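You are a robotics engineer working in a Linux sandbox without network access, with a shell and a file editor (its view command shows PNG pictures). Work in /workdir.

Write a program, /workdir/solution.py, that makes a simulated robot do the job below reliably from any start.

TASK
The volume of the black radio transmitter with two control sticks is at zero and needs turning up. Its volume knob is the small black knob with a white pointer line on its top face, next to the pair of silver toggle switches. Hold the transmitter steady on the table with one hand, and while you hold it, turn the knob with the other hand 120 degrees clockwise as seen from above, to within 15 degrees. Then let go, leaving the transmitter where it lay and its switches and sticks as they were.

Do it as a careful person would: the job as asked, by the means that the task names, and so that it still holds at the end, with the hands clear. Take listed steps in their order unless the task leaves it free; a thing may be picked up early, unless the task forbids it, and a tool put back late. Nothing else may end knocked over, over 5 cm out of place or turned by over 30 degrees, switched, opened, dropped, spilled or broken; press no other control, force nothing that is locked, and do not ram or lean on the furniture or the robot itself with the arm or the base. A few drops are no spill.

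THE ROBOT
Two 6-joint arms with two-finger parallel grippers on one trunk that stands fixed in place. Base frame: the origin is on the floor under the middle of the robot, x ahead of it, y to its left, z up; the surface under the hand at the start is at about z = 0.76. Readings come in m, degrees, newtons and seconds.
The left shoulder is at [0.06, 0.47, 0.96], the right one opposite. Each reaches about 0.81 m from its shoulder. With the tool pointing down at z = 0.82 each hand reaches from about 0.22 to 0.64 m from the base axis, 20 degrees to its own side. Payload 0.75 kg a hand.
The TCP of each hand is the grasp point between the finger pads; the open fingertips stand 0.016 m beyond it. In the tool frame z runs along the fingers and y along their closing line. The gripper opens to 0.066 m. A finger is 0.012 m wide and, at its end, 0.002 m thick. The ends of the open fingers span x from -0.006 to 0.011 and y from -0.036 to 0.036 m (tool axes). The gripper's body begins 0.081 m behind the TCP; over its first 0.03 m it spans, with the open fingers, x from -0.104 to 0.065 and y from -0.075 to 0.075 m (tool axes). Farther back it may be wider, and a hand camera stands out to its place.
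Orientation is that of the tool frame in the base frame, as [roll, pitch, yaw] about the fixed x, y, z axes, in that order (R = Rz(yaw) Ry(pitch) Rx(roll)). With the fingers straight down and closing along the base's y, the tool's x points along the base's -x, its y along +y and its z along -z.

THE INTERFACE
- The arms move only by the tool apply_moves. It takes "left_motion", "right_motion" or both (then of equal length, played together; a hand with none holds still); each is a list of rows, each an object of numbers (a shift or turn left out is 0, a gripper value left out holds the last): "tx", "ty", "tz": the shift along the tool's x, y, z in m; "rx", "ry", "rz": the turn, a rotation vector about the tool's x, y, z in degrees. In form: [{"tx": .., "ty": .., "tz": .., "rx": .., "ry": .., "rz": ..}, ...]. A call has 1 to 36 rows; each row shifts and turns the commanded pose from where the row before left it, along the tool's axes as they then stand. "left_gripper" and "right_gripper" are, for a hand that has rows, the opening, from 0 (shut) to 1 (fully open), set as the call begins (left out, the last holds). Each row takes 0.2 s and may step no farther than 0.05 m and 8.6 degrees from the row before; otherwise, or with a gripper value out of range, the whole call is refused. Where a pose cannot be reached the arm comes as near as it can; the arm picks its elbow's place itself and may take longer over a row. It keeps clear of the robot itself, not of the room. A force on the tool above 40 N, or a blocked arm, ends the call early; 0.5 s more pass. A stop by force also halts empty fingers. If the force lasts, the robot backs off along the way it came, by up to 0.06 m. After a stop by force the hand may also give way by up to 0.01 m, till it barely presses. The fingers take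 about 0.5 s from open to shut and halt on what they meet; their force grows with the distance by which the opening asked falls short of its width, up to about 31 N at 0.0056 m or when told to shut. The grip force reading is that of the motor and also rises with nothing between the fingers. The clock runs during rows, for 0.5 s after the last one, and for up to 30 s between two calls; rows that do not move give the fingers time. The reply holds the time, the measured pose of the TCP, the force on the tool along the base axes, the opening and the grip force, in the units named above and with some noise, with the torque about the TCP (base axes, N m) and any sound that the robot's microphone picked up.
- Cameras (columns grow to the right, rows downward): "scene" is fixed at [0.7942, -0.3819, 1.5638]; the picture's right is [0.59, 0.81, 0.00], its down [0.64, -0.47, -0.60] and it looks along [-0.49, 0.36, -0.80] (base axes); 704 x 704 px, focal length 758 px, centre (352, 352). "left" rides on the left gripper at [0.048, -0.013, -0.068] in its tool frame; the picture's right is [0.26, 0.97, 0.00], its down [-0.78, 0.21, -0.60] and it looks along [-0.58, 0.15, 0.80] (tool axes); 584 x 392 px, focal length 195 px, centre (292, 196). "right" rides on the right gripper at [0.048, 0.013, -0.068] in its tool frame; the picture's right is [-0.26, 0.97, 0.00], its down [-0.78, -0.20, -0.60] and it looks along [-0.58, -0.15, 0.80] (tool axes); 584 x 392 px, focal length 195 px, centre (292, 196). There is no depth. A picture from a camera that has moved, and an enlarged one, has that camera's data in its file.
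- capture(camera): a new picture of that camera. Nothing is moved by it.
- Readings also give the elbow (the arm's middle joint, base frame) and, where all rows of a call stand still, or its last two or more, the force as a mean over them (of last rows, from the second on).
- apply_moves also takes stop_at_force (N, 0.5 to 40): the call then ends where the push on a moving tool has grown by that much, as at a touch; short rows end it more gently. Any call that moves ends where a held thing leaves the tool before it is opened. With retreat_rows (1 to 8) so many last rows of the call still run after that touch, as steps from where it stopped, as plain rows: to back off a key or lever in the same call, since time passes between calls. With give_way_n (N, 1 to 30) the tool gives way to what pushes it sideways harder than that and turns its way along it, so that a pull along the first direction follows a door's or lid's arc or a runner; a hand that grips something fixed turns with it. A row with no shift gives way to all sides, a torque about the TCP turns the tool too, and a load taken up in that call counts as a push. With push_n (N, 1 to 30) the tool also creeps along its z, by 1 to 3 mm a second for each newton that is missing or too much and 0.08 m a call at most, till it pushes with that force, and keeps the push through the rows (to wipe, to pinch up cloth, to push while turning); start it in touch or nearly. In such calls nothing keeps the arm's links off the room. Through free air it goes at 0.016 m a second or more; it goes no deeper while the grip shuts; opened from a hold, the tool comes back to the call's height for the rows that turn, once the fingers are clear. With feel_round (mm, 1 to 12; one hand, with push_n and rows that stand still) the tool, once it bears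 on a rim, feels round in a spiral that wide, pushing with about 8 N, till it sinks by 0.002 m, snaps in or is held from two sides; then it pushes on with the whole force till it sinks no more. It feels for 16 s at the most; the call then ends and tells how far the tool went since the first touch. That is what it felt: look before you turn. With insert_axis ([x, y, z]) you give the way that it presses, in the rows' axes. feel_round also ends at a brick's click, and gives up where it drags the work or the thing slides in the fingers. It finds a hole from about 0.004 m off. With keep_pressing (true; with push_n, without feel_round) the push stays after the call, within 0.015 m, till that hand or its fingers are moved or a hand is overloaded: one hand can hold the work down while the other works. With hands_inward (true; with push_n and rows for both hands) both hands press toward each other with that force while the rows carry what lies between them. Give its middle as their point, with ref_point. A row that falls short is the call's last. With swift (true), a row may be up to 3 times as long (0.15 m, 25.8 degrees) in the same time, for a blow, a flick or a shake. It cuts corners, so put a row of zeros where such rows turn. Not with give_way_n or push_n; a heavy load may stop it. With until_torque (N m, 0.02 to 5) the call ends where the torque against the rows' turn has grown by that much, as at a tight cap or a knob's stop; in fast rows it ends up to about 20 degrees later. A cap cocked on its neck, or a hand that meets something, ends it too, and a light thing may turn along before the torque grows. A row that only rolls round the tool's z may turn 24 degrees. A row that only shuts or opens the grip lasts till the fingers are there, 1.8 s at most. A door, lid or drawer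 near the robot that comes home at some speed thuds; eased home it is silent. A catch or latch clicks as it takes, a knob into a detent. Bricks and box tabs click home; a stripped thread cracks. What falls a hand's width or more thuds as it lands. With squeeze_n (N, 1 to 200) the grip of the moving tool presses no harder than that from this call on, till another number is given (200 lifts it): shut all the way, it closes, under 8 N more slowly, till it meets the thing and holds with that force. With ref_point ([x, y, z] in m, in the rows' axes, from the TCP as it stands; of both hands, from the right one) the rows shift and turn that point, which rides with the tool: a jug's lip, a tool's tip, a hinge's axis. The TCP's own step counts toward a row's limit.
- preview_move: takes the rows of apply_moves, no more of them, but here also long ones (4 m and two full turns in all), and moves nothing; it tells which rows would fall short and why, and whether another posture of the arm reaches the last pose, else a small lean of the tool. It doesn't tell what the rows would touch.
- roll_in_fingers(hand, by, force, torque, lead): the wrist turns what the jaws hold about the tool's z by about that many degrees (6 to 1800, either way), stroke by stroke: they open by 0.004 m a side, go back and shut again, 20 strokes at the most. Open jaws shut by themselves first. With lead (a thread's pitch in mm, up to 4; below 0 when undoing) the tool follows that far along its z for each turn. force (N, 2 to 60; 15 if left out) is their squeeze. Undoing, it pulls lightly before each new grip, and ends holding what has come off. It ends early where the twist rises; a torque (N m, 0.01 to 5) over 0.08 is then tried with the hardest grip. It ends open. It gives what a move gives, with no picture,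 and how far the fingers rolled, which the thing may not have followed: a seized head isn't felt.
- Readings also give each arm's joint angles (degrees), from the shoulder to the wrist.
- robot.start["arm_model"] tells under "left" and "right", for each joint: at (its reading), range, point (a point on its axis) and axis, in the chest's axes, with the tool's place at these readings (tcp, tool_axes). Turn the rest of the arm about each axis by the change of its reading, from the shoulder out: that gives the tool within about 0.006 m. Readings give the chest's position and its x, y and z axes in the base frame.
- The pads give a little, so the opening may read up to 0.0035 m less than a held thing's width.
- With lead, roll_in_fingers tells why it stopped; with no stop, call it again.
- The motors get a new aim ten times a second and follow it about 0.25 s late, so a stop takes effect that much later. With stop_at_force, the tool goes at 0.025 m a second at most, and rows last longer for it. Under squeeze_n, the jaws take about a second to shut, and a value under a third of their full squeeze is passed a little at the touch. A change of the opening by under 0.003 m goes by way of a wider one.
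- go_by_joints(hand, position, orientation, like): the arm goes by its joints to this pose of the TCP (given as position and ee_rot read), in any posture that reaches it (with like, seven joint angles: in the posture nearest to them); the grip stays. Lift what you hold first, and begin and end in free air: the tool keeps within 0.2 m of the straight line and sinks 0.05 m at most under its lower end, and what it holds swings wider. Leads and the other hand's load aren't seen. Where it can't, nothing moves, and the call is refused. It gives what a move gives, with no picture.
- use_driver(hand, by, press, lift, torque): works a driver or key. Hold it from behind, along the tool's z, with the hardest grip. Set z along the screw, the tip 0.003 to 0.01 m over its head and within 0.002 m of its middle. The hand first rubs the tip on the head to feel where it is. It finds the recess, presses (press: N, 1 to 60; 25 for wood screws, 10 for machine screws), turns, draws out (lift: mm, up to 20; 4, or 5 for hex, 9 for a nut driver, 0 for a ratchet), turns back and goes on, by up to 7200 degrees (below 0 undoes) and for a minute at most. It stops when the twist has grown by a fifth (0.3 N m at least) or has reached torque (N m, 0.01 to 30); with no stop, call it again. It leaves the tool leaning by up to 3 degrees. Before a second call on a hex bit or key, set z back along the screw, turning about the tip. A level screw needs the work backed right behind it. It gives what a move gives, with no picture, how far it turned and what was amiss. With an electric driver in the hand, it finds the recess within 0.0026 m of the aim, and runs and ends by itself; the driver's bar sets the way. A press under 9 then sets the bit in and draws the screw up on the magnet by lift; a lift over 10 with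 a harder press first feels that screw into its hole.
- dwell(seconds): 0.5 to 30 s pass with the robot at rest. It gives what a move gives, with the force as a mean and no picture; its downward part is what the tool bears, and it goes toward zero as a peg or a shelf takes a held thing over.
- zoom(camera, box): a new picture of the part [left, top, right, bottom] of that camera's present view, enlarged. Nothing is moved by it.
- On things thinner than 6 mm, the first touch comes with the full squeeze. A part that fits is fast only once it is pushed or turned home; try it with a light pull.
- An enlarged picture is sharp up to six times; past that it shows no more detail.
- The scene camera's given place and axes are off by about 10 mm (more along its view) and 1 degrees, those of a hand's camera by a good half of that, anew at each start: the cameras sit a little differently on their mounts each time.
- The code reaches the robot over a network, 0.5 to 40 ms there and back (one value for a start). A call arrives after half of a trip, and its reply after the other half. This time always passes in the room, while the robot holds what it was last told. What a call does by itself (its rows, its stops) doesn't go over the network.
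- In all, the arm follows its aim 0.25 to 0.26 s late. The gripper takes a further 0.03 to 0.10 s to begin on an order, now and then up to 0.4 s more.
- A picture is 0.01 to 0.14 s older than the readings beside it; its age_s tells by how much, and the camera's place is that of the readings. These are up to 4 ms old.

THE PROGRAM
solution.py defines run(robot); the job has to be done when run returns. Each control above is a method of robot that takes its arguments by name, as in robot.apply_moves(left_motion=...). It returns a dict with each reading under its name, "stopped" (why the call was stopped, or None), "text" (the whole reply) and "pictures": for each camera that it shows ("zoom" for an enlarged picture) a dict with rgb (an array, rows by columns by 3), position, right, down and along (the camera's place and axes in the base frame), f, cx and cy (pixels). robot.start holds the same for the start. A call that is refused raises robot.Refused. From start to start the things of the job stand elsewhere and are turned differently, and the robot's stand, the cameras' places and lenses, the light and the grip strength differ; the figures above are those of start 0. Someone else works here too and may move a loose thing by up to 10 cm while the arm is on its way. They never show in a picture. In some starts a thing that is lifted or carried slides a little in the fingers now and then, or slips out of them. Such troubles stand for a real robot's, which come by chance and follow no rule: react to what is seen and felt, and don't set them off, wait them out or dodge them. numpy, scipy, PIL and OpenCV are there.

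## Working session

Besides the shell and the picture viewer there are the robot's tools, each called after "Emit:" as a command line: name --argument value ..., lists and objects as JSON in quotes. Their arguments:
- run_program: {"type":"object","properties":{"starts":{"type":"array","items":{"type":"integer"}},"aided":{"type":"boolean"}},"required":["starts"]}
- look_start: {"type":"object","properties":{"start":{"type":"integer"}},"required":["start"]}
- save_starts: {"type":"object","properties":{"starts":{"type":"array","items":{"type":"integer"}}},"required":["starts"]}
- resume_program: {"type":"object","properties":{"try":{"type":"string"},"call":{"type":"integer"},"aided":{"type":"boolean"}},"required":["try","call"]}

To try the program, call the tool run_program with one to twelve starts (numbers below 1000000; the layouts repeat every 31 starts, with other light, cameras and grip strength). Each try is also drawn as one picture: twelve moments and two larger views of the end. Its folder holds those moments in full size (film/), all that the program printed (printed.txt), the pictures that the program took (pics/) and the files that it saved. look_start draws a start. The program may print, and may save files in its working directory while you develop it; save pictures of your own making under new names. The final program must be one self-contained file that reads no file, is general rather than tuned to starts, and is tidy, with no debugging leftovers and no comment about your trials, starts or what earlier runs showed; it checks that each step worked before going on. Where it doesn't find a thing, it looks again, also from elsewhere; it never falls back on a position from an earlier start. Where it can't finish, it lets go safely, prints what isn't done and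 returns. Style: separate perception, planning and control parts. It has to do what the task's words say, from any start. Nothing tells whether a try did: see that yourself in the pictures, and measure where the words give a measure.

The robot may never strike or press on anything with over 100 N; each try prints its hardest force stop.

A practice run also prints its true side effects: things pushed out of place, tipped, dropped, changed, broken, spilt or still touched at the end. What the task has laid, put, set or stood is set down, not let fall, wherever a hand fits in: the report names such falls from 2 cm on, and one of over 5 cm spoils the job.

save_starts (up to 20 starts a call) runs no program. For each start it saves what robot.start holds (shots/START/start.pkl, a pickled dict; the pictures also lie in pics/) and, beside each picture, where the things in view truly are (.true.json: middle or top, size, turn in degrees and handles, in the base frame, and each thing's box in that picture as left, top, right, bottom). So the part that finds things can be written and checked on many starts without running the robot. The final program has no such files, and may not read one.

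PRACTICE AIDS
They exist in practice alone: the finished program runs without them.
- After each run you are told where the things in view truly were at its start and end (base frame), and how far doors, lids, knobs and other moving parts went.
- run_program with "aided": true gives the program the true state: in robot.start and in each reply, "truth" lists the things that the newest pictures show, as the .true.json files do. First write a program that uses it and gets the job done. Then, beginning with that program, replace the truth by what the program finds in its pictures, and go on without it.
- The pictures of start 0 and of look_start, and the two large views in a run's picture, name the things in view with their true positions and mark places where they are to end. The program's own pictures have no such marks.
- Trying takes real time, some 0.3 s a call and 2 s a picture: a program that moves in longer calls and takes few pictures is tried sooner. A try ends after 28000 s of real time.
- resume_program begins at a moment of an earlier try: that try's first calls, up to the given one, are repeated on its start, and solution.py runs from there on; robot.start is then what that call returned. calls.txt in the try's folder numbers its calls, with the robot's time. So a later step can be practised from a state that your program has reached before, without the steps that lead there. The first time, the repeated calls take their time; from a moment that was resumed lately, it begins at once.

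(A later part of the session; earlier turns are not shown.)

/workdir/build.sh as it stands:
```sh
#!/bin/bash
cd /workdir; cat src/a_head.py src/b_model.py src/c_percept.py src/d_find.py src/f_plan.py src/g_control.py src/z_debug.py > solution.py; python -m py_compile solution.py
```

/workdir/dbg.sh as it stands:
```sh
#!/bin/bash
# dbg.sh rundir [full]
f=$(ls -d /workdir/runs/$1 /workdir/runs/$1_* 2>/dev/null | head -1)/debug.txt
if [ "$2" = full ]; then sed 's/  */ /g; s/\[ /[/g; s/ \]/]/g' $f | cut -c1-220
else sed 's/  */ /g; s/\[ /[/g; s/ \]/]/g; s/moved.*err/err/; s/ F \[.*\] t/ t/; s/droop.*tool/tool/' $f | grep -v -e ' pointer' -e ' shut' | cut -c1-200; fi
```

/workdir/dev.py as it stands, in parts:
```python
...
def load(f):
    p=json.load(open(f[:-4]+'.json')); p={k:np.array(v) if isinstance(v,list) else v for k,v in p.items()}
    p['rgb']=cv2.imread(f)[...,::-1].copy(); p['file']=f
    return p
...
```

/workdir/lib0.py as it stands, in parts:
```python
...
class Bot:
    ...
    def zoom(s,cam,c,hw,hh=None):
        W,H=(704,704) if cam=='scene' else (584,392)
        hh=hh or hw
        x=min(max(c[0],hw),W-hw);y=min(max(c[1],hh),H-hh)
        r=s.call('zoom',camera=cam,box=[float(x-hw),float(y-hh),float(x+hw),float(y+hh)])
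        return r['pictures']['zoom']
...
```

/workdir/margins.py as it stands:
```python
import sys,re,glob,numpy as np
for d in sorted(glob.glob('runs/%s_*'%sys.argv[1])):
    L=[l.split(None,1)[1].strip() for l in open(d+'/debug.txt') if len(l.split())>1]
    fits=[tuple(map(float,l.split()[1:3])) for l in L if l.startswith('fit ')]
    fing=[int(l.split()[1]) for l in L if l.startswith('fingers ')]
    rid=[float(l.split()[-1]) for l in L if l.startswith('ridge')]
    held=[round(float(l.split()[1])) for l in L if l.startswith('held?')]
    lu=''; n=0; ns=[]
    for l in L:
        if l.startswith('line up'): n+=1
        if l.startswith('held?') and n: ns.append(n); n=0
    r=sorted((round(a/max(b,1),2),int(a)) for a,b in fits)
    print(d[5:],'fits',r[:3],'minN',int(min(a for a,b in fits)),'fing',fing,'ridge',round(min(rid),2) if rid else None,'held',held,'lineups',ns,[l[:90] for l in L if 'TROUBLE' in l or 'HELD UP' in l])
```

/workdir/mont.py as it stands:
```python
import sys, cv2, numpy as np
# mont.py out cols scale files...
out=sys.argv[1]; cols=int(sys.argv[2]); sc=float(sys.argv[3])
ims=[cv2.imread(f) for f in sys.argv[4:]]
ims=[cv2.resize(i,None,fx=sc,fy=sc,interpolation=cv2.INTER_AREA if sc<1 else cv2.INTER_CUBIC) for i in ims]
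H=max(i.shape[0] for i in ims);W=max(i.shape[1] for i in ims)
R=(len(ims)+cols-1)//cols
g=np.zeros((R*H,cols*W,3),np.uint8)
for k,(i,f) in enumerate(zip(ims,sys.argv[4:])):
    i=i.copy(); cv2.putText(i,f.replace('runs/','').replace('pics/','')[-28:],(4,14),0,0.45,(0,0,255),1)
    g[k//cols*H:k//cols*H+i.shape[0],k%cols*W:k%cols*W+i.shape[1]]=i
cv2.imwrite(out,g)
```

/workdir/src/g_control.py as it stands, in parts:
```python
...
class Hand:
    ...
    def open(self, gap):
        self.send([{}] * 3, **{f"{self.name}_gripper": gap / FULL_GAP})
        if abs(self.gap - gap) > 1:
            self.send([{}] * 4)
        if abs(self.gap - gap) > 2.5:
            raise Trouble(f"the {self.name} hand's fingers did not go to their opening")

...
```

```bash
cd /workdir && python margins.py 029; grep -h PLAN runs/029_*/debug.txt | cut -c1-220; ./dbg.sh 029_start151 full | grep -v -e ' fit ' -e ridge | sed -n 1,110p
```

```text
029_start102 fits [(0.72, 100), (0.72, 364), (0.81, 406)] minN 83 fing [90, 97, 108] ridge 0.56 held [5, 5, 5, 5, 5] lineups [6, 2, 2, 2] []
029_start113 fits [(0.12, 61), (0.12, 61), (0.13, 64)] minN 61 fing [93, 92, 108, 107] ridge 0.59 held [5, 5, 5, 5, 5] lineups [5, 1, 1, 1] []
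029_start114 fits [(0.7, 355), (0.88, 190), (0.88, 406)] minN 131 fing [108, 94] ridge 0.42 held [5, 5, 5, 5, 5] lineups [5, 2, 1, 1] []
029_start139 fits [(0.77, 389), (0.85, 318), (0.86, 434)] minN 150 fing [96, 97, 107] ridge 0.41 held [7, 16, 15, 15, 15, 15] lineups [4, 1, 1, 1] []
029_start140 fits [(0.27, 127), (0.76, 382), (0.79, 399)] minN 118 fing [95, 97, 108, 105] ridge 0.51 held [5, 5, 5, 5, 5] lineups [6, 2, 2, 1] []
029_start150 fits [(0.8, 401), (0.86, 316), (0.87, 286)] minN 133 fing [79, 108, 108] ridge 0.41 held [9, 20, 20, 20, 20, 20] lineups [4, 1, 1, 1] []
029_start151 fits [(0.75, 286), (0.8, 401), (0.8, 404)] minN 116 fing [98, 97, 106] ridge 0.35 held [5, 18, 18, 3, 19, 19, 19, 19, 19] lineups [4, 5, 1, 1, 1] ['HELD UP stopped in row 4 (right hand): the held thing left the tool; the commanded pose is', 'TROUBLE a move was held up (stopped in row 4 (right hand): the held thing left the tool; t']
029_start93 fits [(0.76, 384), (0.82, 356), (0.83, 417)] minN 176 fing [95, 91, 108, 108] ridge 0.38 held [6, 19, 18, 18, 18, 18] lineups [4, 1, 1, 1] []
029_start94 fits [(0.65, 326), (0.71, 356), (0.76, 274)] minN 147 fing [108, 104] ridge 0.26 held [5, 20, 20, 20, 20, 20] lineups [4, 1, 1, 1] []
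029_start99 fits [(0.77, 388), (0.82, 191), (0.84, 86)] minN 86 fing [95, 101, 108] ridge 0.07 held [7, 19, 18, 18, 17, 17] lineups [9, 1, 1, 2] []
9 PLAN right lean 27.999999999999996 -26.198846355321653 [ 54.95  58.67  42.99   0.48  50.14 132.88] hold [ 88.36 -62.93 -25.  ] 0.0 29.0 [ 29.89  27.88 107.36  -3.81  46.82 102.91]
14 PLAN left lean 3.99999999999995 -17.015998249406866 [ 59.59  49.77  56.97   0.36  74.42 -72.81] hold [-88.36 -62.93 -25.  ] 0.0 29.0 [43.95 61.31 41.25 -1.36 75.54 62.94]
8 PLAN left lean 11.999999999999988 -9.6326263681449 [ 46.32  54.41  47.02   8.78  69.82 -89.59] hold [-87.58 -44.62 -21.63] 27.99089071778283 34.0 [34.02 60.82 46.41 24.43 61.31 57.02]
9 PLAN left lean 0.0 -17.000000000000004 [ 44.14  22.33 105.91  -2.87  49.76 -91.95] hold [-96.61 -51.48  -4.88] 49.999999999999986 0.0 [ 48.    62.22  50.53  52.62  34.46 118.81]
11 PLAN left lean 15.999999999999995 -35.882876953215984 [  45.7    55.73   45.65    0.61   66.31 -156.42] hold [-88.25 -54.13 -22.81] 14.106044260566364 31.0 [ 35.94  54.18  57.34   2.86  56.86 102.34]
9 PLAN left lean 0.0 -17.000000000000004 [  43.2    22.62  106.52   -5.46   51.12 -100.45] hold [-96.73 -48.67  -4.98] 50.0 0.0 [49.6  59.61 54.62 44.   23.25 37.04]
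9 PLAN right lean 7.999999999999981 -16.75608347994483 [ 44.3   54.96  47.19  -8.07  72.59 165.69] hold [ 83.97 -24.75   5.58] 39.99999999999999 0.0 [32.71 58.79 48.96 20.22 38.38 86.21]
73 PLAN right lean 11.999999999999988 159.15351094181074 [ 46.08  56.69  44.21 -14.32  74.04  -9.09] hold [ 94.92 -45.65  -4.13] 45.0 0.0 [ 30.41  59.26  52.18  27.88  30.95 138.8 ]
10 PLAN right lean 11.999999999999988 -44.46395682668588 [  48.44   48.95   57.46   -8.08   66.11 -136.91] hold [ 83.42 -22.36   4.69] 45.00000000000001 0.0 [ 35.32  58.46  52.94  24.29  28.02 118.36]
8 PLAN left lean 3.99999999999995 -17.016070448473435 [44.13 33.12 87.1  -2.96 59.92 29.82] hold [19.36 76.81 13.29] 74.99999999999999 0.0 [ 58.16  52.66  84.54 142.89  37.15 -89.12]
9 PLAN right lean 3.99999999999995 -9.05224839944285 [ 47.53  52.46  49.72   1.95  71.44 168.7 ] hold [ 89.89 -43.65  -2.33] 35.0 0.0 [31.83 55.54 55.82 17.89 34.87 72.36]
1 fingers 98 108 0.17
2 fingers 97 108 0.15
5 left face [597.52 -23.14 808.92] 95.1 change [12.52 -13.14 -2.58] droop [-1.11 -2.76 0.] tool [238.27 58.88 213.95]
6 fingers 106 108 0.14
8 right face [578.62 -25.27 804.51] 93.3 change [-0.38 29.73 -6.99] droop [4.12 1.57 0.] tool [-243.43 76.43 220.01]
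9 PLAN right lean 7.999999999999981 -16.75608347994483 [44.3 54.96 47.19 -8.07 72.59 165.69] hold [83.97 -24.75 5.58] 39.99999999999999 0.0 [32.71 58.79 48.96 20.22 38.38 86.21]
10 left moved [10.78 15.29 -10.2 -6.74 -31.62 71.] miss [-0.02 -0.24 0.47 -0.07 0.02 0.] sag [1.5 0.45] fr [1.2 0.35] err [-1.07 1.12 -0.7] F [-3.8, 3.6, -3.1] t 25.9
12 left face [591.39 -27.42 806.43] 94.7 change [-6.13 -4.29 -2.49] droop [0.37 -2.91 0.] tool [109. -16.3 153.15]
13 left moved [0.23 3.24 10.43 6.49 -13.65 -7.28] miss [0.17 0.12 -0.22 -0.29 0.13 0.38] sag [1.45 0.52] fr [1.25 0.42] err [-0.66 -1.33 -0.36] F [0.7, -0.9, -1.1] t 30.9
15 left face [590.59 -28.06 806.74] 94.5 change [-0.81 -0.64 0.31] droop [0.58 -2.93 0.] tool [103.3 -11.21 70.69]
16 left moved [0.22 5.2 -3.46 1.31 -1.78 -1.37] miss [-0.07 0. 0.24 0.58 -0.14 -0.73] sag [1.48 0.48] fr [1.22 0.46] err [-0.42 0.16 -0.97] F [-5.1, 3.5, -1.3] t 33.3
18 left face [590.14 -28.73 807.16] 94.5 change [-0.44 -0.67 0.42] droop [0.5 -2.92 0.] tool [94.77 -18.36 37.08]
19 left moved [0.6 5.02 -5.47 -1.3 0.15 1.78] miss [-0. -0.08 0.18 -0.3 -0.22 0.12] sag [1.48 0.52] fr [1.22 0.51] err [0.42 0.74 -0.1] F [12.1, -6.4, 0.2] t 36.8
20 in place? 0.2 [0.42 0.74 8.9]
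21 left moved [-0. 1. 0. 0. -0. -0.] miss [-0.12 -0.25 -0.42 -0.09 0.47 -0.1] sag [1.46 0.56] fr [1.24 0.55] err [1.62 0.18 5.06] F [-19.4, 11.8, 1.2] t 38.3
22 pic [584 392]
23 held? 5.055279326862319 [-19.4, 11.8, 1.2]
24 in place? 0.2 [-0.08 2.3 1.98]
25 in place? 0.2 [-0.08 2.3 1.98]
26 left moved [-0. 1.68 0. 0. -0. -0.] miss [-0.41 -1.29 -0.09 0.7 -0.79 -0.7] sag [1.46 0.56] fr [1.24 0.55] err [8.06 0.09 17.91] F [0.3, -0.4, 4.8] t 40.1
27 pic [584 392]
28 held? 17.908388066609746 [0.3, -0.4, 4.8]
29 in place? 0.2 [4.16 4.85 -0.05]
30 right moved [30.57 21.59 -21.46 -31.85 -0.78 135.44] miss [-0.17 0.63 -1.29 -0.06 0.51 -0.14] sag [1.5 0.45] fr [1.2 0.35] err [3. 0.15 0.67] F [13.8, 14.2, 4.3] t 46.6
32 right face [585.09 -20.17 809.88] 94.0 change [6.47 5.1 5.37] droop [3.22 3.82 0.] tool [-59.51 97.13 115.91]
33 right moved [0.27 6.23 2.89 -1.12 -11.12 1.16] miss [0.08 -0.3 -0.16 0.14 0.14 0.24] sag [1.63 0.38] fr [1.07 0.28] err [-0.27 1.44 3.92] F [-5.3, -5.1, -0.4] t 51.8
35 right face [585.06 -20.53 810.97] 94.7 change [-0.03 -0.35 1.09] droop [2.65 3.42 0.] tool [-43.82 82.84 43.43]
37 POINTER 89.0 0.0
38 line up [2.73 0.52 2.85]
39 right moved [-0.56 1.03 0.79 0.67 -1.72 -1.37] miss [0.05 -0.39 0.45 -0.07 -0.01 0.07] sag [1.57 0.35] fr [1.13 0.25] err [-0.96 -0.6 1.57] F [-6.0, -4.7, -2.5] t 53.8
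41 right face [584.87 -20.61 810.83] 94.7 change [-0.19 -0.08 -0.14] droop [2.79 3.43 0.] tool [-46.64 81.41 30.43]
43 POINTER 90.0 -0.5
44 line up [-0.35 0.86 1.72]
45 right moved [-0.07 1.43 -0.52 -0.07 -0.87 -0.] miss [0.04 -0.22 0.14 0.06 -0.12 0.] sag [1.49 0.42] fr [1.21 0.18] err [-0.24 0.68 1.52] F [7.4, 7.4, 0.3] t 56.2
47 right face [584.99 -20.69 810.56] 94.9 change [0.13 -0.08 -0.26] droop [2.67 3.45 0.] tool [-44.97 79.61 20.6]
49 POINTER 90.0 0.0
50 line up [0.99 0.39 1.79]
52 right face [584.71 -20.86 810.97] 94.9 change [-0.28 -0.17 0.41] droop [2.55 3.25 0.] tool [-45.27 79.37 19.8]
54 POINTER 91.0 -1.0
55 line up [0.62 0.1 0.99]
56 held? 18.228418513208112 [1.9, -1.5, 5.3]
57 in place? 0.2 [3.61 5.55 0.27]
58 HELD UP stopped in row 4 (right hand): the held thing left the tool; the commanded pose is now the measured one ['left_joint angles: [32.4, 58.2, 0.0, 50.9, 23.3, 36.9, 83.5]', 'right_joint angles: [44.3, 54.1, 0.0, 4
59 TROUBLE a move was held up (stopped in row 4 (right hand): the held thing left the tool; the commanded pose is now the measured one)
60 right moved [0. 0. 0. 0. 0. 0.] miss [-0. -0.06 0.11 0. -0.21 0.] sag [1.44 0.44] fr [1.26 0.2] err [0.27 0.28 0.14] F [10.3, 10.2, 1.6] t 62.0
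61 right moved [0.3 -2.2 0.08 0.05 2.14 -0.01] miss [0.09 0.28 0.03 -0.16 -0.22 0.21] sag [1.44 0.44] fr [1.26 0.2] err [-0.2 0.48 -2.88] F [11.6, 11.3, -0.2] t 65.0
62 right moved [-0.42 -5.72 -3.01 0.59 11.6 14.6] miss [-0.08 0.09 -0.01 0.01 -0. -0.1] sag [1.44 0.44] fr [1.26 0.2] err [0.51 -0.62 -0.91] F [-1.9, -1.9, -1.1] t 67.0
63 right moved [-30.31 -22.31 22.76 31.9 0.26 -135.2] miss [0.11 -0.19 -0.35 -0.2 -0.07 0.2] sag [1.46 0.44] fr [1.27 0.2] err [0.89 0.53 3.33] F [-0.7, 0.3, -1.7] t 72.0
64 left moved [0. 0. 0. 0. 0. 0.] miss [-0. -0.01 -0.01 0. -0. -0.] sag [1.46 0.56] fr [1.24 0.55] err [0.09 0. 0.19] F [-3.3, 2.3, -0.6] t 74.0
65 left moved [-0.72 -7.79 5.86 -0.37 2.04 0.19] miss [-0.04 0.17 0.17 0.27 -0.01 -0.29] sag [1.46 0.56] fr [1.24 0.55] err [-0.85 0.39 -3.] F [0.9, 0.6, -2.0] t 77.7
66 left moved [0.19 -6.92 -7.1 -6.6 13.41 7.9] miss [0.19 0.6 -0.72 -0.3 0.08 0.5] sag [1.46 0.56] fr [1.24 0.55] err [0.75 -2.17 -2.2] F [1.2, -1.4, -1.4] t 79.9
67 left moved [-10.95 -15.64 10.44 7.11 31.52 -71.5] miss [0.06 -0.31 -0.23 -0.11 0.07 -0.] sag [1.58 0.49] fr [1.36 0.48] err [-0.08 -0.21 3.98] F [0.2, -0.9, 0.4] t 83.4
70 left face [600.36 -22.49 809.49] 97.1 change [0.36 -12.49 -2.01] droop [-0.99 -2.71 0.] tool [239.09 51.66 217.41]
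72 right face [583.39 -24.4 806.19] 95.1 change [7.39 15.6 -5.31] droop [3.83 1.84 0.] tool [-241. 85.05 218.84]
73 PLAN right lean 11.999999999999988 159.15351094181074 [46.08 56.69 44.21 -14.32 74.04 -9.09] hold [94.92 -45.65 -4.13] 45.0 0.0 [30.41 59.26 52.18 27.88 30.95 138.8]
74 left moved [8.37 13.73 -3.09 -1.73 -40.88 125.84] miss [-0.08 0.06 0. 0.02 0.09 -0.04] sag [1.52 0.44] fr [1.3 0.52] err [0.25 0.83 -0.84] F [16.5, -9.3, 2.5] t 105.9
76 left face [592.57 -29.26 809.17] 96.3 change [-7.78 -6.77 -0.31] droop [0.26 -2.86 0.] tool [124.43 -38.16 140.01]
77 left moved [0.55 4.58 7.64 9.18 -11.34 -10.12] miss [-0.14 0.37 -0.33 -0.38 0.34 0.22] sag [1.53 0.44] fr [1.29 0.52] err [0.83 1.48 -2.88] F [-3.8, 2.5, -2.7] t 111.0
79 left face [591.81 -29.26 807.87] 96.1 change [-0.76 0. -1.3] droop [0.88 -2.72 0.] tool [118.74 -32.3 58.96]
80 left moved [0.49 5.32 -3.61 2.86 -2.18 -2.52] miss [0.04 -0.19 -0.01 -0.25 0.09 0.02] sag [1.6 0.38] fr [1.21 0.59] err [-0.05 -0.31 1.99] F [-7.6, 3.8, -0.5] t 113.4
82 left face [591.45 -29.93 807.48] 96.0 change [-0.36 -0.67 -0.39] droop [1.12 -2.81 0.] tool [106.49 -38.56 30.59]
83 left moved [0.43 5.64 -5.94 -0.52 0.15 1.39] miss [-0.03 0.01 -0.22 -0.18 0.27 0.11] sag [1.56 0.38] fr [1.25 0.59] err [0.28 0.03 0.84] F [2.3, -0.3, 0.0] t 116.9
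84 in place? 0.0 [0.28 0.03 9.84]
85 left moved [-0. 0.99 0. 0. -0. -0.] miss [-0.21 -0.16 -0.11 -0.1 -0.22 -0.1] sag [1.57 0.33] fr [1.25 0.54] err [3. 1.79 3.02] F [17.5, -7.6, -1.9] t 118.5
86 pic [584 392]
87 held? 3.0188741798602905 [17.5, -7.6, -1.9]
88 in place? 0.0 [1. 3.17 0.88]
89 in place? 0.0 [1. 3.17 0.88]
90 left moved [-0. 1.66 0. 0. -0. -0.] miss [-0.02 -1.49 0.01 0.4 -0.48 -0.5] sag [1.57 0.33] fr [1.25 0.54] err [5.12 -2.52 18.98] F [-3.7, 1.9, 5.6] t 120.3
91 pic [584 392]
92 held? 18.97726123351697 [-3.7, 1.9, 5.6]
93 in place? 0.0 [1.99 3.09 -0.07]
94 right moved [32.61 21.91 -21.95 -38.01 -0.4 -39.86] miss [0.08 -0.05 0.06 -0.1 -0.07 0.16] sag [1.43 0.37] fr [1.24 0.27] err [-0.22 0.39 0.28] F [4.5, 6.0, 1.1] t 125.6
96 right face [587.87 -20.01 812.76] 96.1 change [4.48 4.39 6.56] droop [2.9 3.19 0.] tool [-54.46 103.33 114.14]
97 right moved [-0.18 8.2 -1.29 -0.49 -8.39 0.84] miss [-0.06 0.23 -0.09 0.18 0.2 -0.14] sag [1.42 0.39] fr [1.25 0.29] err [-0.54 -0.63 -2.15] F [5.9, 5.5, -0.5] t 130.3
99 right face [587.37 -19.98 812.25] 96.5 change [-0.5 0.03 -0.5] droop [2.69 3.39 0.] tool [-40.79 84.12 38.78]
101 POINTER 83.0 7.0
102 line up [-0.19 0.56 -1.68]
103 right moved [-0.18 0.35 1.34 -0.27 -2.39 0.06] miss [-0.01 -0.16 0.23 0.17 -0.03 -0.06] sag [1.46 0.37] fr [1.2 0.27] err [-0.69 -0.15 0.29] F [-13.5, -13.2, -2.7] t 132.3
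105 right face [587.06 -19.87 812.59] 96.6 change [-0.31 0.1 0.33] droop [2.76 3.27 0.] tool [-41.29 81.83 28.64]
107 POINTER 82.0 8.0
108 line up [0.04 0.52 -0.05]
109 right moved [-0.17 1.2 -0.43 -0.14 -0.72 -0.09] miss [-0.08 0.19 -0.27 0.22 0.12 -0.31] sag [1.43 0.42] fr [1.23 0.22] err [0.29 0.05 -0.68] F [-13.0, -13.3, -3.0] t 134.2
111 right face [587.4 -20.22 812.39] 96.6 change [0.34 -0.35 -0.19] droop [2.64 3.34 0.] tool [-41.42 79.29 18.42]
113 POINTER 80.0 10.0
114 line up [0.38 0.06 -0.5]
116 right face [587.44 -19.99 811.62] 96.6 change [0.04 0.24 -0.77] droop [2.68 3.67 0.] tool [-41.09 79.16 21.48]
118 POINTER 81.0 9.0
119 line up [0.75 0.03 2.54]
120 right moved [0.12 -0.42 1.43 -0.66 -1.3 0.23] miss [0.02 0.32 -0.43 -0.13 -0.01 -0.23] sag [1.47 0.36] fr [1.2 0.17] err [0.97 0.77 -0.82] F [18.0, 19.4, 3.4] t 137.3
121 right moved [-0.02 -0.32 0.44 0.13 0.01 0.24] miss [0.01 0.28 -0.4 0.06 0.26 -0.24] sag [1.53 0.29] fr [1.26 0.24] err [-0.02 0.31 -0.84] F [4.0, 3.9, -0.3] t 138.7
123 right face [587.46 -20. 811.8] 96.6 change [0.01 -0.01 0.17] droop [2.72 3.73 0.] tool [-41.45 79.31 17.9]
125 POINTER 83.0 7.0
126 line up [0.34 0.07 -1.02]
127 held? 18.921666487995026 [0.7, 0.7, 5.4]
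128 in place? 0.0 [1.87 3.23 -0.13]
129 shut 10.6 10.6 15.0
131 right face [587.13 -19.87 812.3] 96.7 change [-0.33 0.13 0.51] droop [2.64 3.35 0.] tool [-42.22 77.69 17.98]
133 POINTER 53.0 37.0
135 right face [587.31 -19.75 811.94] 96.6 change [0.19 0.11 -0.36] droop [2.68 3.69 0.] tool [-41.72 78.98 17.72]
137 POINTER 52.0 38.0
138 line up [0.12 -0.29 -1.2]
139 held? 18.93283354608741 [1.3, 0.1, 5.1]
140 in place? 0.0 [1.81 3.36 -0.12]
141 shut 10.6 10.6 15.6
143 right face [586.76 -19.97 812.26] 96.6 change [-0.55 -0.22 0.32] droop [2.72 3.37 0.] tool [-42.51 78.01 18.04]
145 POINTER 19.0 71.0
147 right face [587.25 -19.79 811.74] 96.5 change [0.48 0.18 -0.52] droop [2.98 3.38 0.] tool [-41.72 78.89 18.54]
149 POINTER 18.0 72.0
150 line up [0.2 -0.48 -0.36]
```

View /workdir/runs/029_start151/film.png

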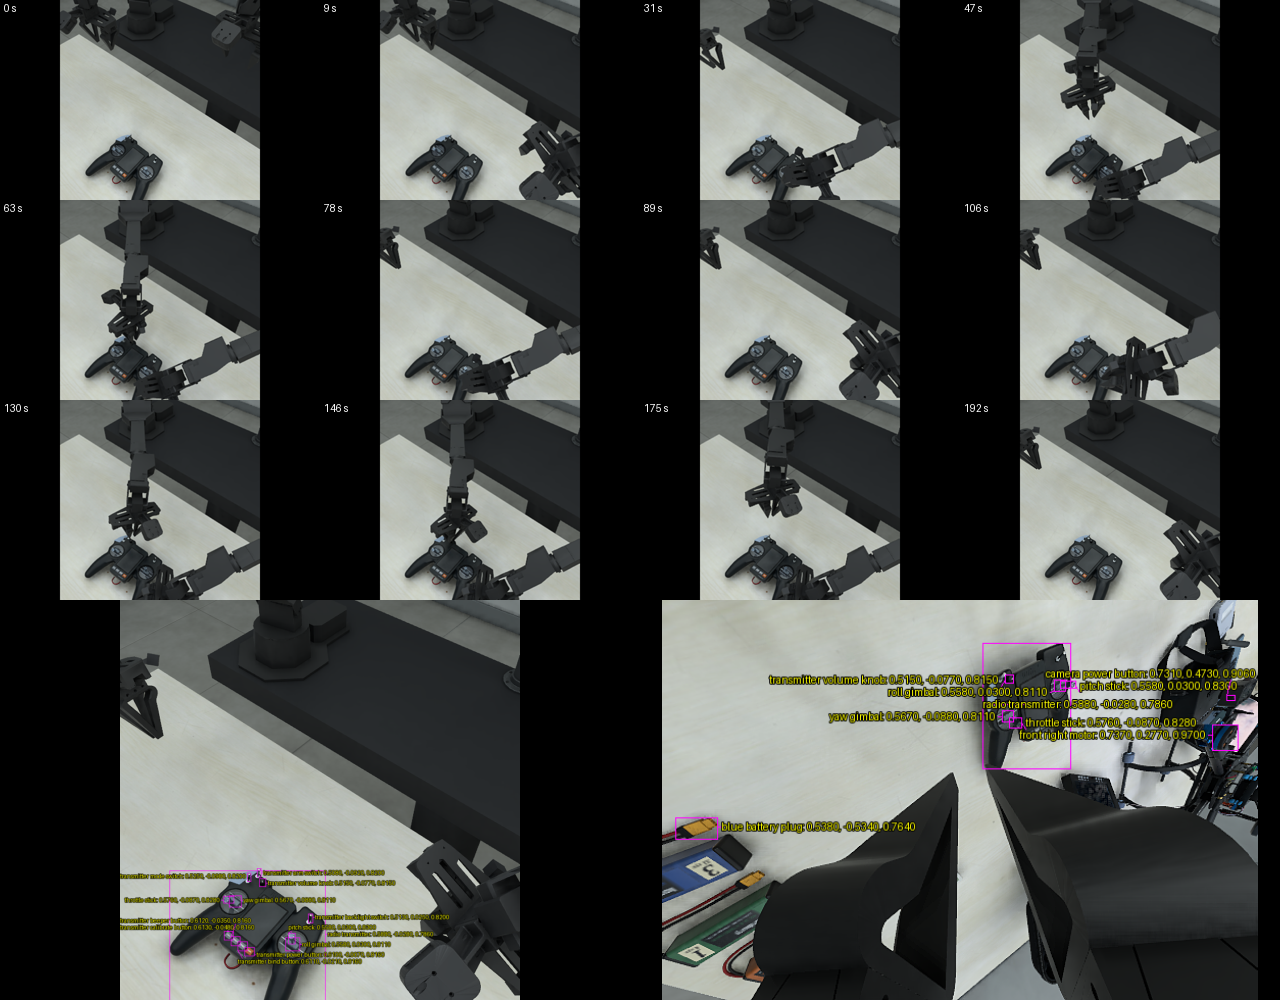

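```bash
cd /workdir && grep -n '^58 ' runs/029_start151/debug.txt; cat runs/029_start151/calls.txt | sed -n 30,50p | cut -c1-260; ls runs/029_start151/pics | head -60; ls runs/029_start151 | head -50
```

```text
58:58 HELD UP stopped in row 4 (right hand): the held thing left the tool; the commanded pose is now the measured one ['left_joint angles: [32.4, 58.2, 0.0, 50.9, 23.3, 36.9, 83.5]', 'right_joint angles: [44.3, 54.1, 0.0, 46.8, -8.3, 70.9, 133.3]', "right joints allow a turn about the tool's z of: [40.0, -300.0]"]
30 51.9 s zoom
31 53.8 s apply_moves
32 53.9 s zoom
33 56.2 s apply_moves
34 56.2 s zoom
35 57.7 s apply_moves
36 57.7 s zoom
37 59.9 s apply_moves
38 60.6 s go_by_joints
39 62.0 s apply_moves
40 63.3 s apply_moves
41 65.0 s apply_moves
42 67.0 s apply_moves
43 72.0 s apply_moves
44 72.7 s go_by_joints
45 74.0 s apply_moves
46 75.2 s apply_moves
47 77.7 s apply_moves
48 79.9 s apply_moves
49 83.4 s apply_moves
50 83.4 s capture
000_left.json
000_left.png
000_right.json
000_right.png
000_scene.json
000_scene.png
002_zoom.json
002_zoom.png
004_zoom.json
004_zoom.png
005_scene.json
005_scene.png
009_left.json
009_left.png
010_zoom.json
010_zoom.png
011_zoom.json
011_zoom.png
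012_right.json
012_right.png
014_zoom.json
014_zoom.png
018_zoom.json
018_zoom.png
021_zoom.json
021_zoom.png
023_zoom.json
023_zoom.png
028_left.json
028_left.png
030_left.json
030_left.png
034_zoom.json
034_zoom.png
037_zoom.json
037_zoom.png
039_zoom.json
039_zoom.png
041_zoom.json
041_zoom.png
044_zoom.json
044_zoom.png
062_scene.json
062_scene.png
066_left.json
066_left.png
067_zoom.json
067_zoom.png
068_right.json
068_right.png
069_zoom.json
069_zoom.png
074_zoom.json
074_zoom.png
076_zoom.json
076_zoom.png
079_zoom.json
079_zoom.png
083_left.json
083_left.png
calls.txt
d001_fingers.jpg
d002_fingers.jpg
d003_fit.jpg
d004_fit.jpg
d006_fingers.jpg
d007_fit.jpg
d011_fit.jpg
d014_fit.jpg
d017_fit.jpg
d031_fit.jpg
d034_fit.jpg
d040_fit.jpg
d046_fit.jpg
d051_fit.jpg
d068_fit.jpg
d069_fit.jpg
d071_fit.jpg
d075_fit.jpg
d078_fit.jpg
d081_fit.jpg
d095_fit.jpg
d098_fit.jpg
d104_fit.jpg
d110_fit.jpg
d115_fit.jpg
d122_fit.jpg
d130_fit.jpg
d134_fit.jpg
d142_fit.jpg
d146_fit.jpg
d154_fit.jpg
d158_fit.jpg
d166_fit.jpg
d171_fit.jpg
debug.txt
film
film.png
pics
printed.txt
solution.py
```

```bash
cd /workdir && cat > solution.py <<'EOF'
def run(robot):
    robot.zoom(camera="right", box=[200, 100, 380, 221])
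    r = robot.apply_moves(right_motion=[{}] * 5, right_gripper=0.0, squeeze_n=14)
    print(r["stopped"], r["right_finger_gap"], r["right_grasp_force"], r["right_position"], r["right_force"])
    robot.zoom(camera="right", box=[200, 100, 380, 221])
    for _ in range(3):
        r = robot.apply_moves(right_motion=[{}] * 1)
        print(r["stopped"], r["right_finger_gap"], r["right_grasp_force"], r["right_position"], r["right_force"])
    robot.zoom(camera="right", box=[200, 100, 380, 221])
EOF
python - <<'EOF'
import json
print(json.load(open('/workdir/runs/029_start151/pics/044_zoom.json')))
EOF
```

```text
{'position': [0.506, -0.0237, 0.8989], 'right': [0.9586, -0.2128, 0.1891], 'down': [-0.283, -0.7825, 0.5546], 'along': [0.0299, -0.5852, -0.8103], 'f': 336.6, 'cx': 273.9, 'cy': 336.4, 'age_s': 0.038}
```

Emit:
resume_program --try "029_start151" --call 36

```text
start 151: the program ran to its end; ended at 62 s after 7 calls; force stops 0; side effects: volume knob is still touched; transmitter is still touched; picture: runs/030_start151/film.png
truly, at the start (base frame, m): radio transmitter middle [0.586, -0.028, 0.786], turned 92.0 degrees; transmitter volume knob middle [0.511, -0.075, 0.815], turned to 0.0 degrees (shut 0.0, open 240.0); transmitter arm switch middle [0.504, -0.09, 0.82], turned to -22.0 degrees (shut -22.0, open 22.0); transmitter mode switch middle [0.521, -0.095, 0.82], turned to -22.0 degrees (shut -22.0, open 22.0); throttle stick middle [0.572, -0.087, 0.828], turned to -25.0 degrees (shut -25.0, open 25.0); yaw gimbal middle [0.563, -0.087, 0.811], turned to 0.0 degrees (shut 0.0, open 25.0); transmitter backlight switch middle [0.514, 0.028, 0.82], turned to -22.0 degrees (shut -22.0, open 22.0); transmitter calibrate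 button middle [0.611, -0.049, 0.816], slid to -0.0 (shut 0.0, open 0.001); transmitter beeper button middle [0.61, -0.036, 0.816], slid to -0.0 (shut 0.0, open 0.001); transmitter bind button middle [0.609, -0.022, 0.816], slid to -0.0 (shut 0.0, open 0.001); pitch stick middle [0.559, 0.031, 0.83], turned to 0.0 degrees (shut 0.0, open 25.0); transmitter power button middle [0.609, -0.008, 0.816], slid to -0.0 (shut 0.0, open 0.001); blue battery plug middle [0.538, -0.534, 0.764], turned -6.0 degrees; roll gimbal middle [0.559, 0.031, 0.811], turned to -0.0 degrees (shut 0.0, open 25.0); blue flight battery middle [0.575, -0.59, 0.777], turned -96.0 degrees
truly, at the end (base frame, m): radio transmitter middle [0.586, -0.028, 0.786], turned 92.0 degrees; transmitter volume knob middle [0.511, -0.075, 0.816], turned to 0.6 degrees (shut 0.0, open 240.0); transmitter arm switch middle [0.504, -0.089, 0.82], turned to -22.0 degrees (shut -22.0, open 22.0); transmitter mode switch middle [0.52, -0.095, 0.82], turned to -22.0 degrees (shut -22.0, open 22.0); yaw gimbal middle [0.563, -0.087, 0.812], turned to 0.0 degrees (shut 0.0, open 25.0); roll gimbal middle [0.558, 0.031, 0.811], turned to 0.0 degrees (shut 0.0, open 25.0); pitch stick middle [0.558, 0.031, 0.83], turned to 0.0 degrees (shut 0.0, open 25.0); throttle stick middle [0.572, -0.087, 0.828], turned to -25.0 degrees (shut -25.0, open 25.0); transmitter power button middle [0.608, -0.008, 0.817], slid to -0.0 (shut 0.0, open 0.001); transmitter bind button middle [0.609, -0.022, 0.817], slid to -0.0 (shut 0.0, open 0.001); transmitter beeper button middle [0.609, -0.036, 0.817], slid to -0.0 (shut 0.0, open 0.001); transmitter backlight switch middle [0.513, 0.028, 0.82], turned to -22.0 degrees (shut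 -22.0, open 22.0); transmitter calibrate button middle [0.61, -0.049, 0.817], slid to -0.0 (shut 0.0, open 0.001); front right motor middle [0.737, 0.277, 0.97], turned to -0.0 degrees (shut 0.0, open 360.0); field monitor middle [0.896, 0.144, 0.822], turned -122.0 degrees; carry case middle [1.031, 0.051, 0.803], turned -122.0 degrees
truly, parts that move: transmitter volume knob turns from 0 (shut) to 240 (open) degrees: 0 at the start, 0 to 0.6 on the way, 0.6 at the end; transmitter arm switch turns from -22 (shut) to 22 (open) degrees: -22 at the start, -22 to -22 on the way, -22 at the end; transmitter mode switch turns from -22 (shut) to 22 (open) degrees: -22 at the start, -22 to -22 on the way, -22 at the end; throttle stick turns from -25 (shut) to 25 (open) degrees: -25 at the start, -25 to -25 on the way, -25 at the end; yaw gimbal turns from 0 (shut) to 25 (open) degrees: 0 at the start, 0 to 0 on the way, 0 at the end; transmitter backlight switch turns from -22 (shut) to 22 (open) degrees: -22 at the start, -22 to -22 on the way, -22 at the end; transmitter calibrate button slides from 0 (shut) to 1 (open) mm: -0 at the start, -0 to -0 on the way, -0 at the end; transmitter beeper button slides from 0 (shut) to 1 (open) mm: -0 at the start, -0 to -0 on the way, -0 at the end
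None 0.01 16.8 [0.5097, -0.0724, 0.8293] [-5.1, -3.9, 1.0]
None 0.01 17.0 [0.5097, -0.0724, 0.8293] [-4.4, -3.9, 0.9]
None 0.01 16.6 [0.5097, -0.0724, 0.8293] [-4.3, -2.8, -0.5]
None 0.01 16.8 [0.5097, -0.0724, 0.8293] [-3.7, -3.4, -0.1]
```

```bash
cd /workdir && ./build.sh; ls runs/030_start151/pics; python mont.py m1.png 2 1 runs/030_start151/pics/*zoom.png runs/029_start151/pics/044_zoom.png runs/029_start151/pics/030_left.png runs/029_start151/pics/028_left.png
```

```text
046_zoom.json
046_zoom.png
047_zoom.json
047_zoom.png
049_zoom.json
049_zoom.png
053_zoom.json
053_zoom.png
```

View /workdir/m1.png

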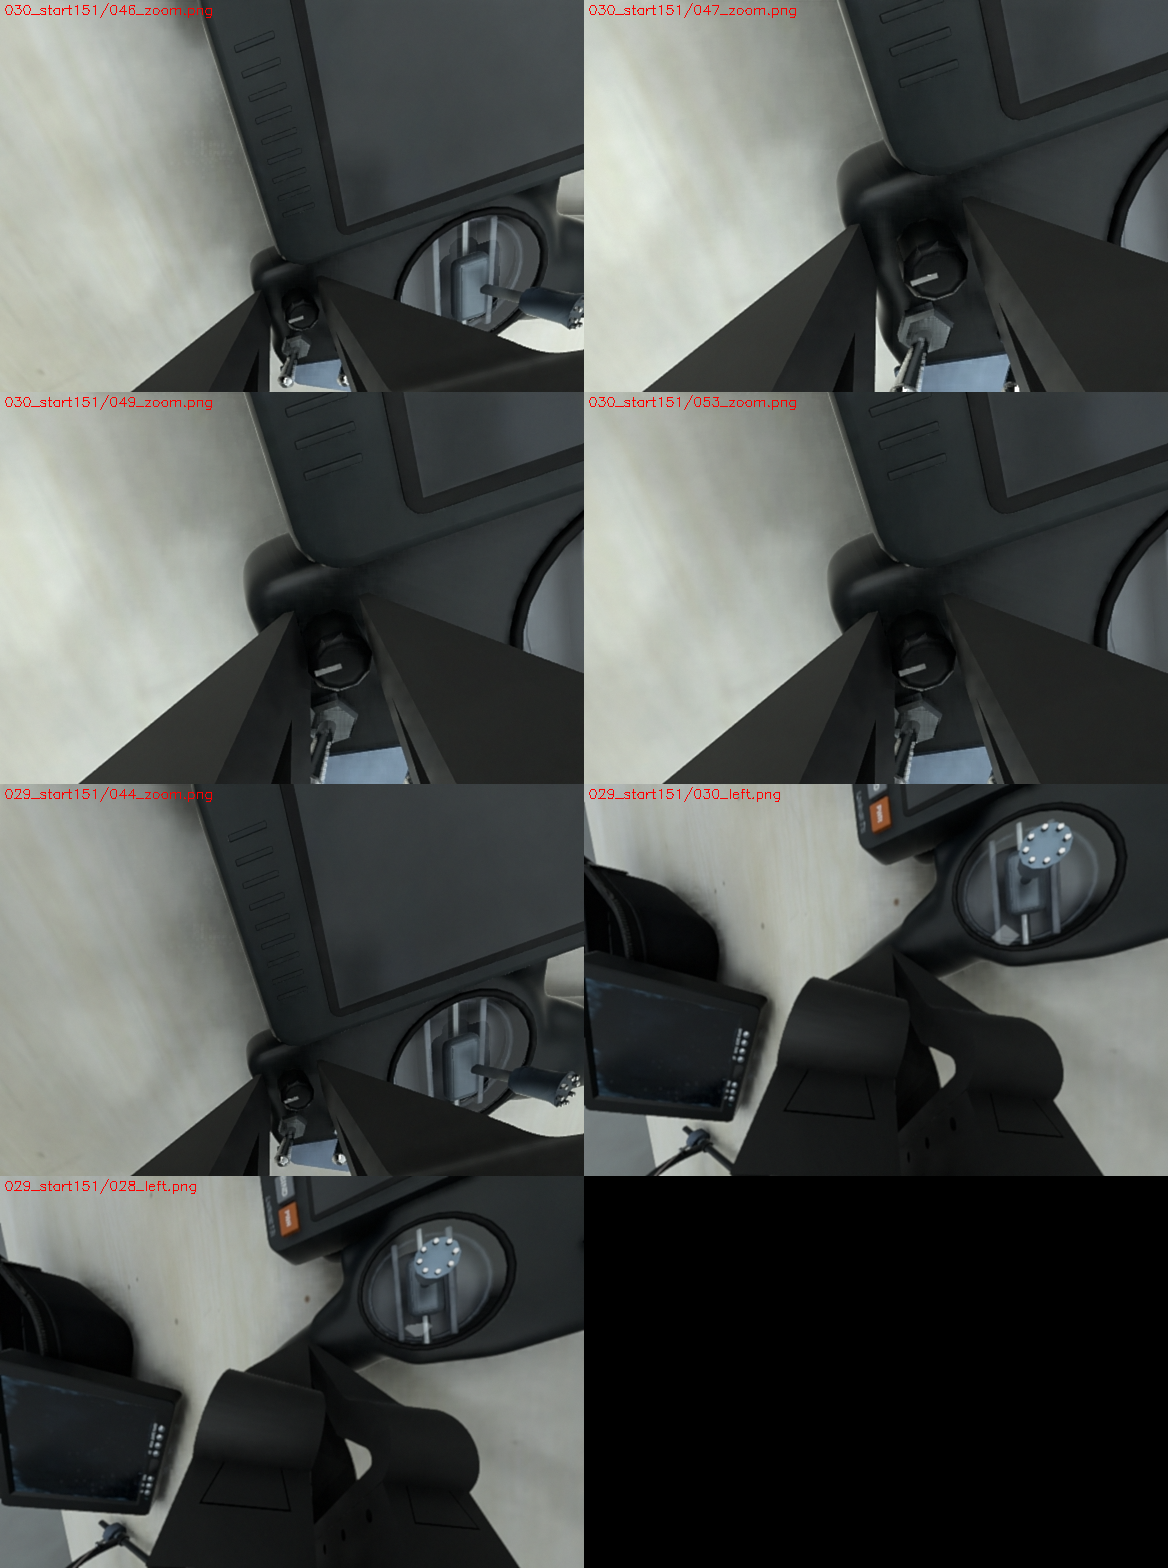

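```bash
cd /workdir && diff runs/027_start35/solution.py runs/026_start62/solution.py; awk 'length>120 {print FILENAME": "FNR": "length}' src/*.py; python -m pyflakes --version; python -m pycodestyle --version
```

```text
1217,1241d1216
< 
< 
< _look = Job.look
< _state = {"n": 0}
< def _shifted_look(self, name, fits, about, leeway):
<     out = _look(self, name, fits, about, leeway)
<     if _state["n"] == 1 and _state["late"]:
<         _nudge(self)
<     return out
< def _nudge(self):
<     _state["n"] = 2
<     for eye in self.eyes.values():
<         eye.face = shift(_state["d"]) @ eye.face @ turn(Z * _state["yaw"])
<     DBG("NUDGE", _state)
<     print("nudge", _state)
< _plan = Job.make_plan
< def _shifted_plan(self):
<     if _state["n"] == 0:
<         rng = np.random.default_rng(int(abs(self.eyes["left"].face[0, 3]) * 1000))
<         a, d = rng.uniform(0, 6.28), rng.uniform(25, 100)
<         _state.update(n=1, d=np.round(d * np.array([np.cos(a), np.sin(a), 0])), late=rng.random() < 0.4, yaw=round(rng.uniform(-10, 10)))
<         if not _state["late"]:
<             _nudge(self)
<     _plan(self)
< Job.look, Job.make_plan = _shifted_look, _shifted_plan
src/d_find.py: 67: 122
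src/d_find.py: 68: 122
src/d_find.py: 105: 126
src/g_control.py: 41: 133
src/g_control.py: 118: 129
src/g_control.py: 119: 130
src/g_control.py: 206: 169
src/g_control.py: 283: 144
src/g_control.py: 284: 125
src/z_debug.py: 15: 126
python3.13: No module named pyflakes
python3.13: No module named pycodestyle
```

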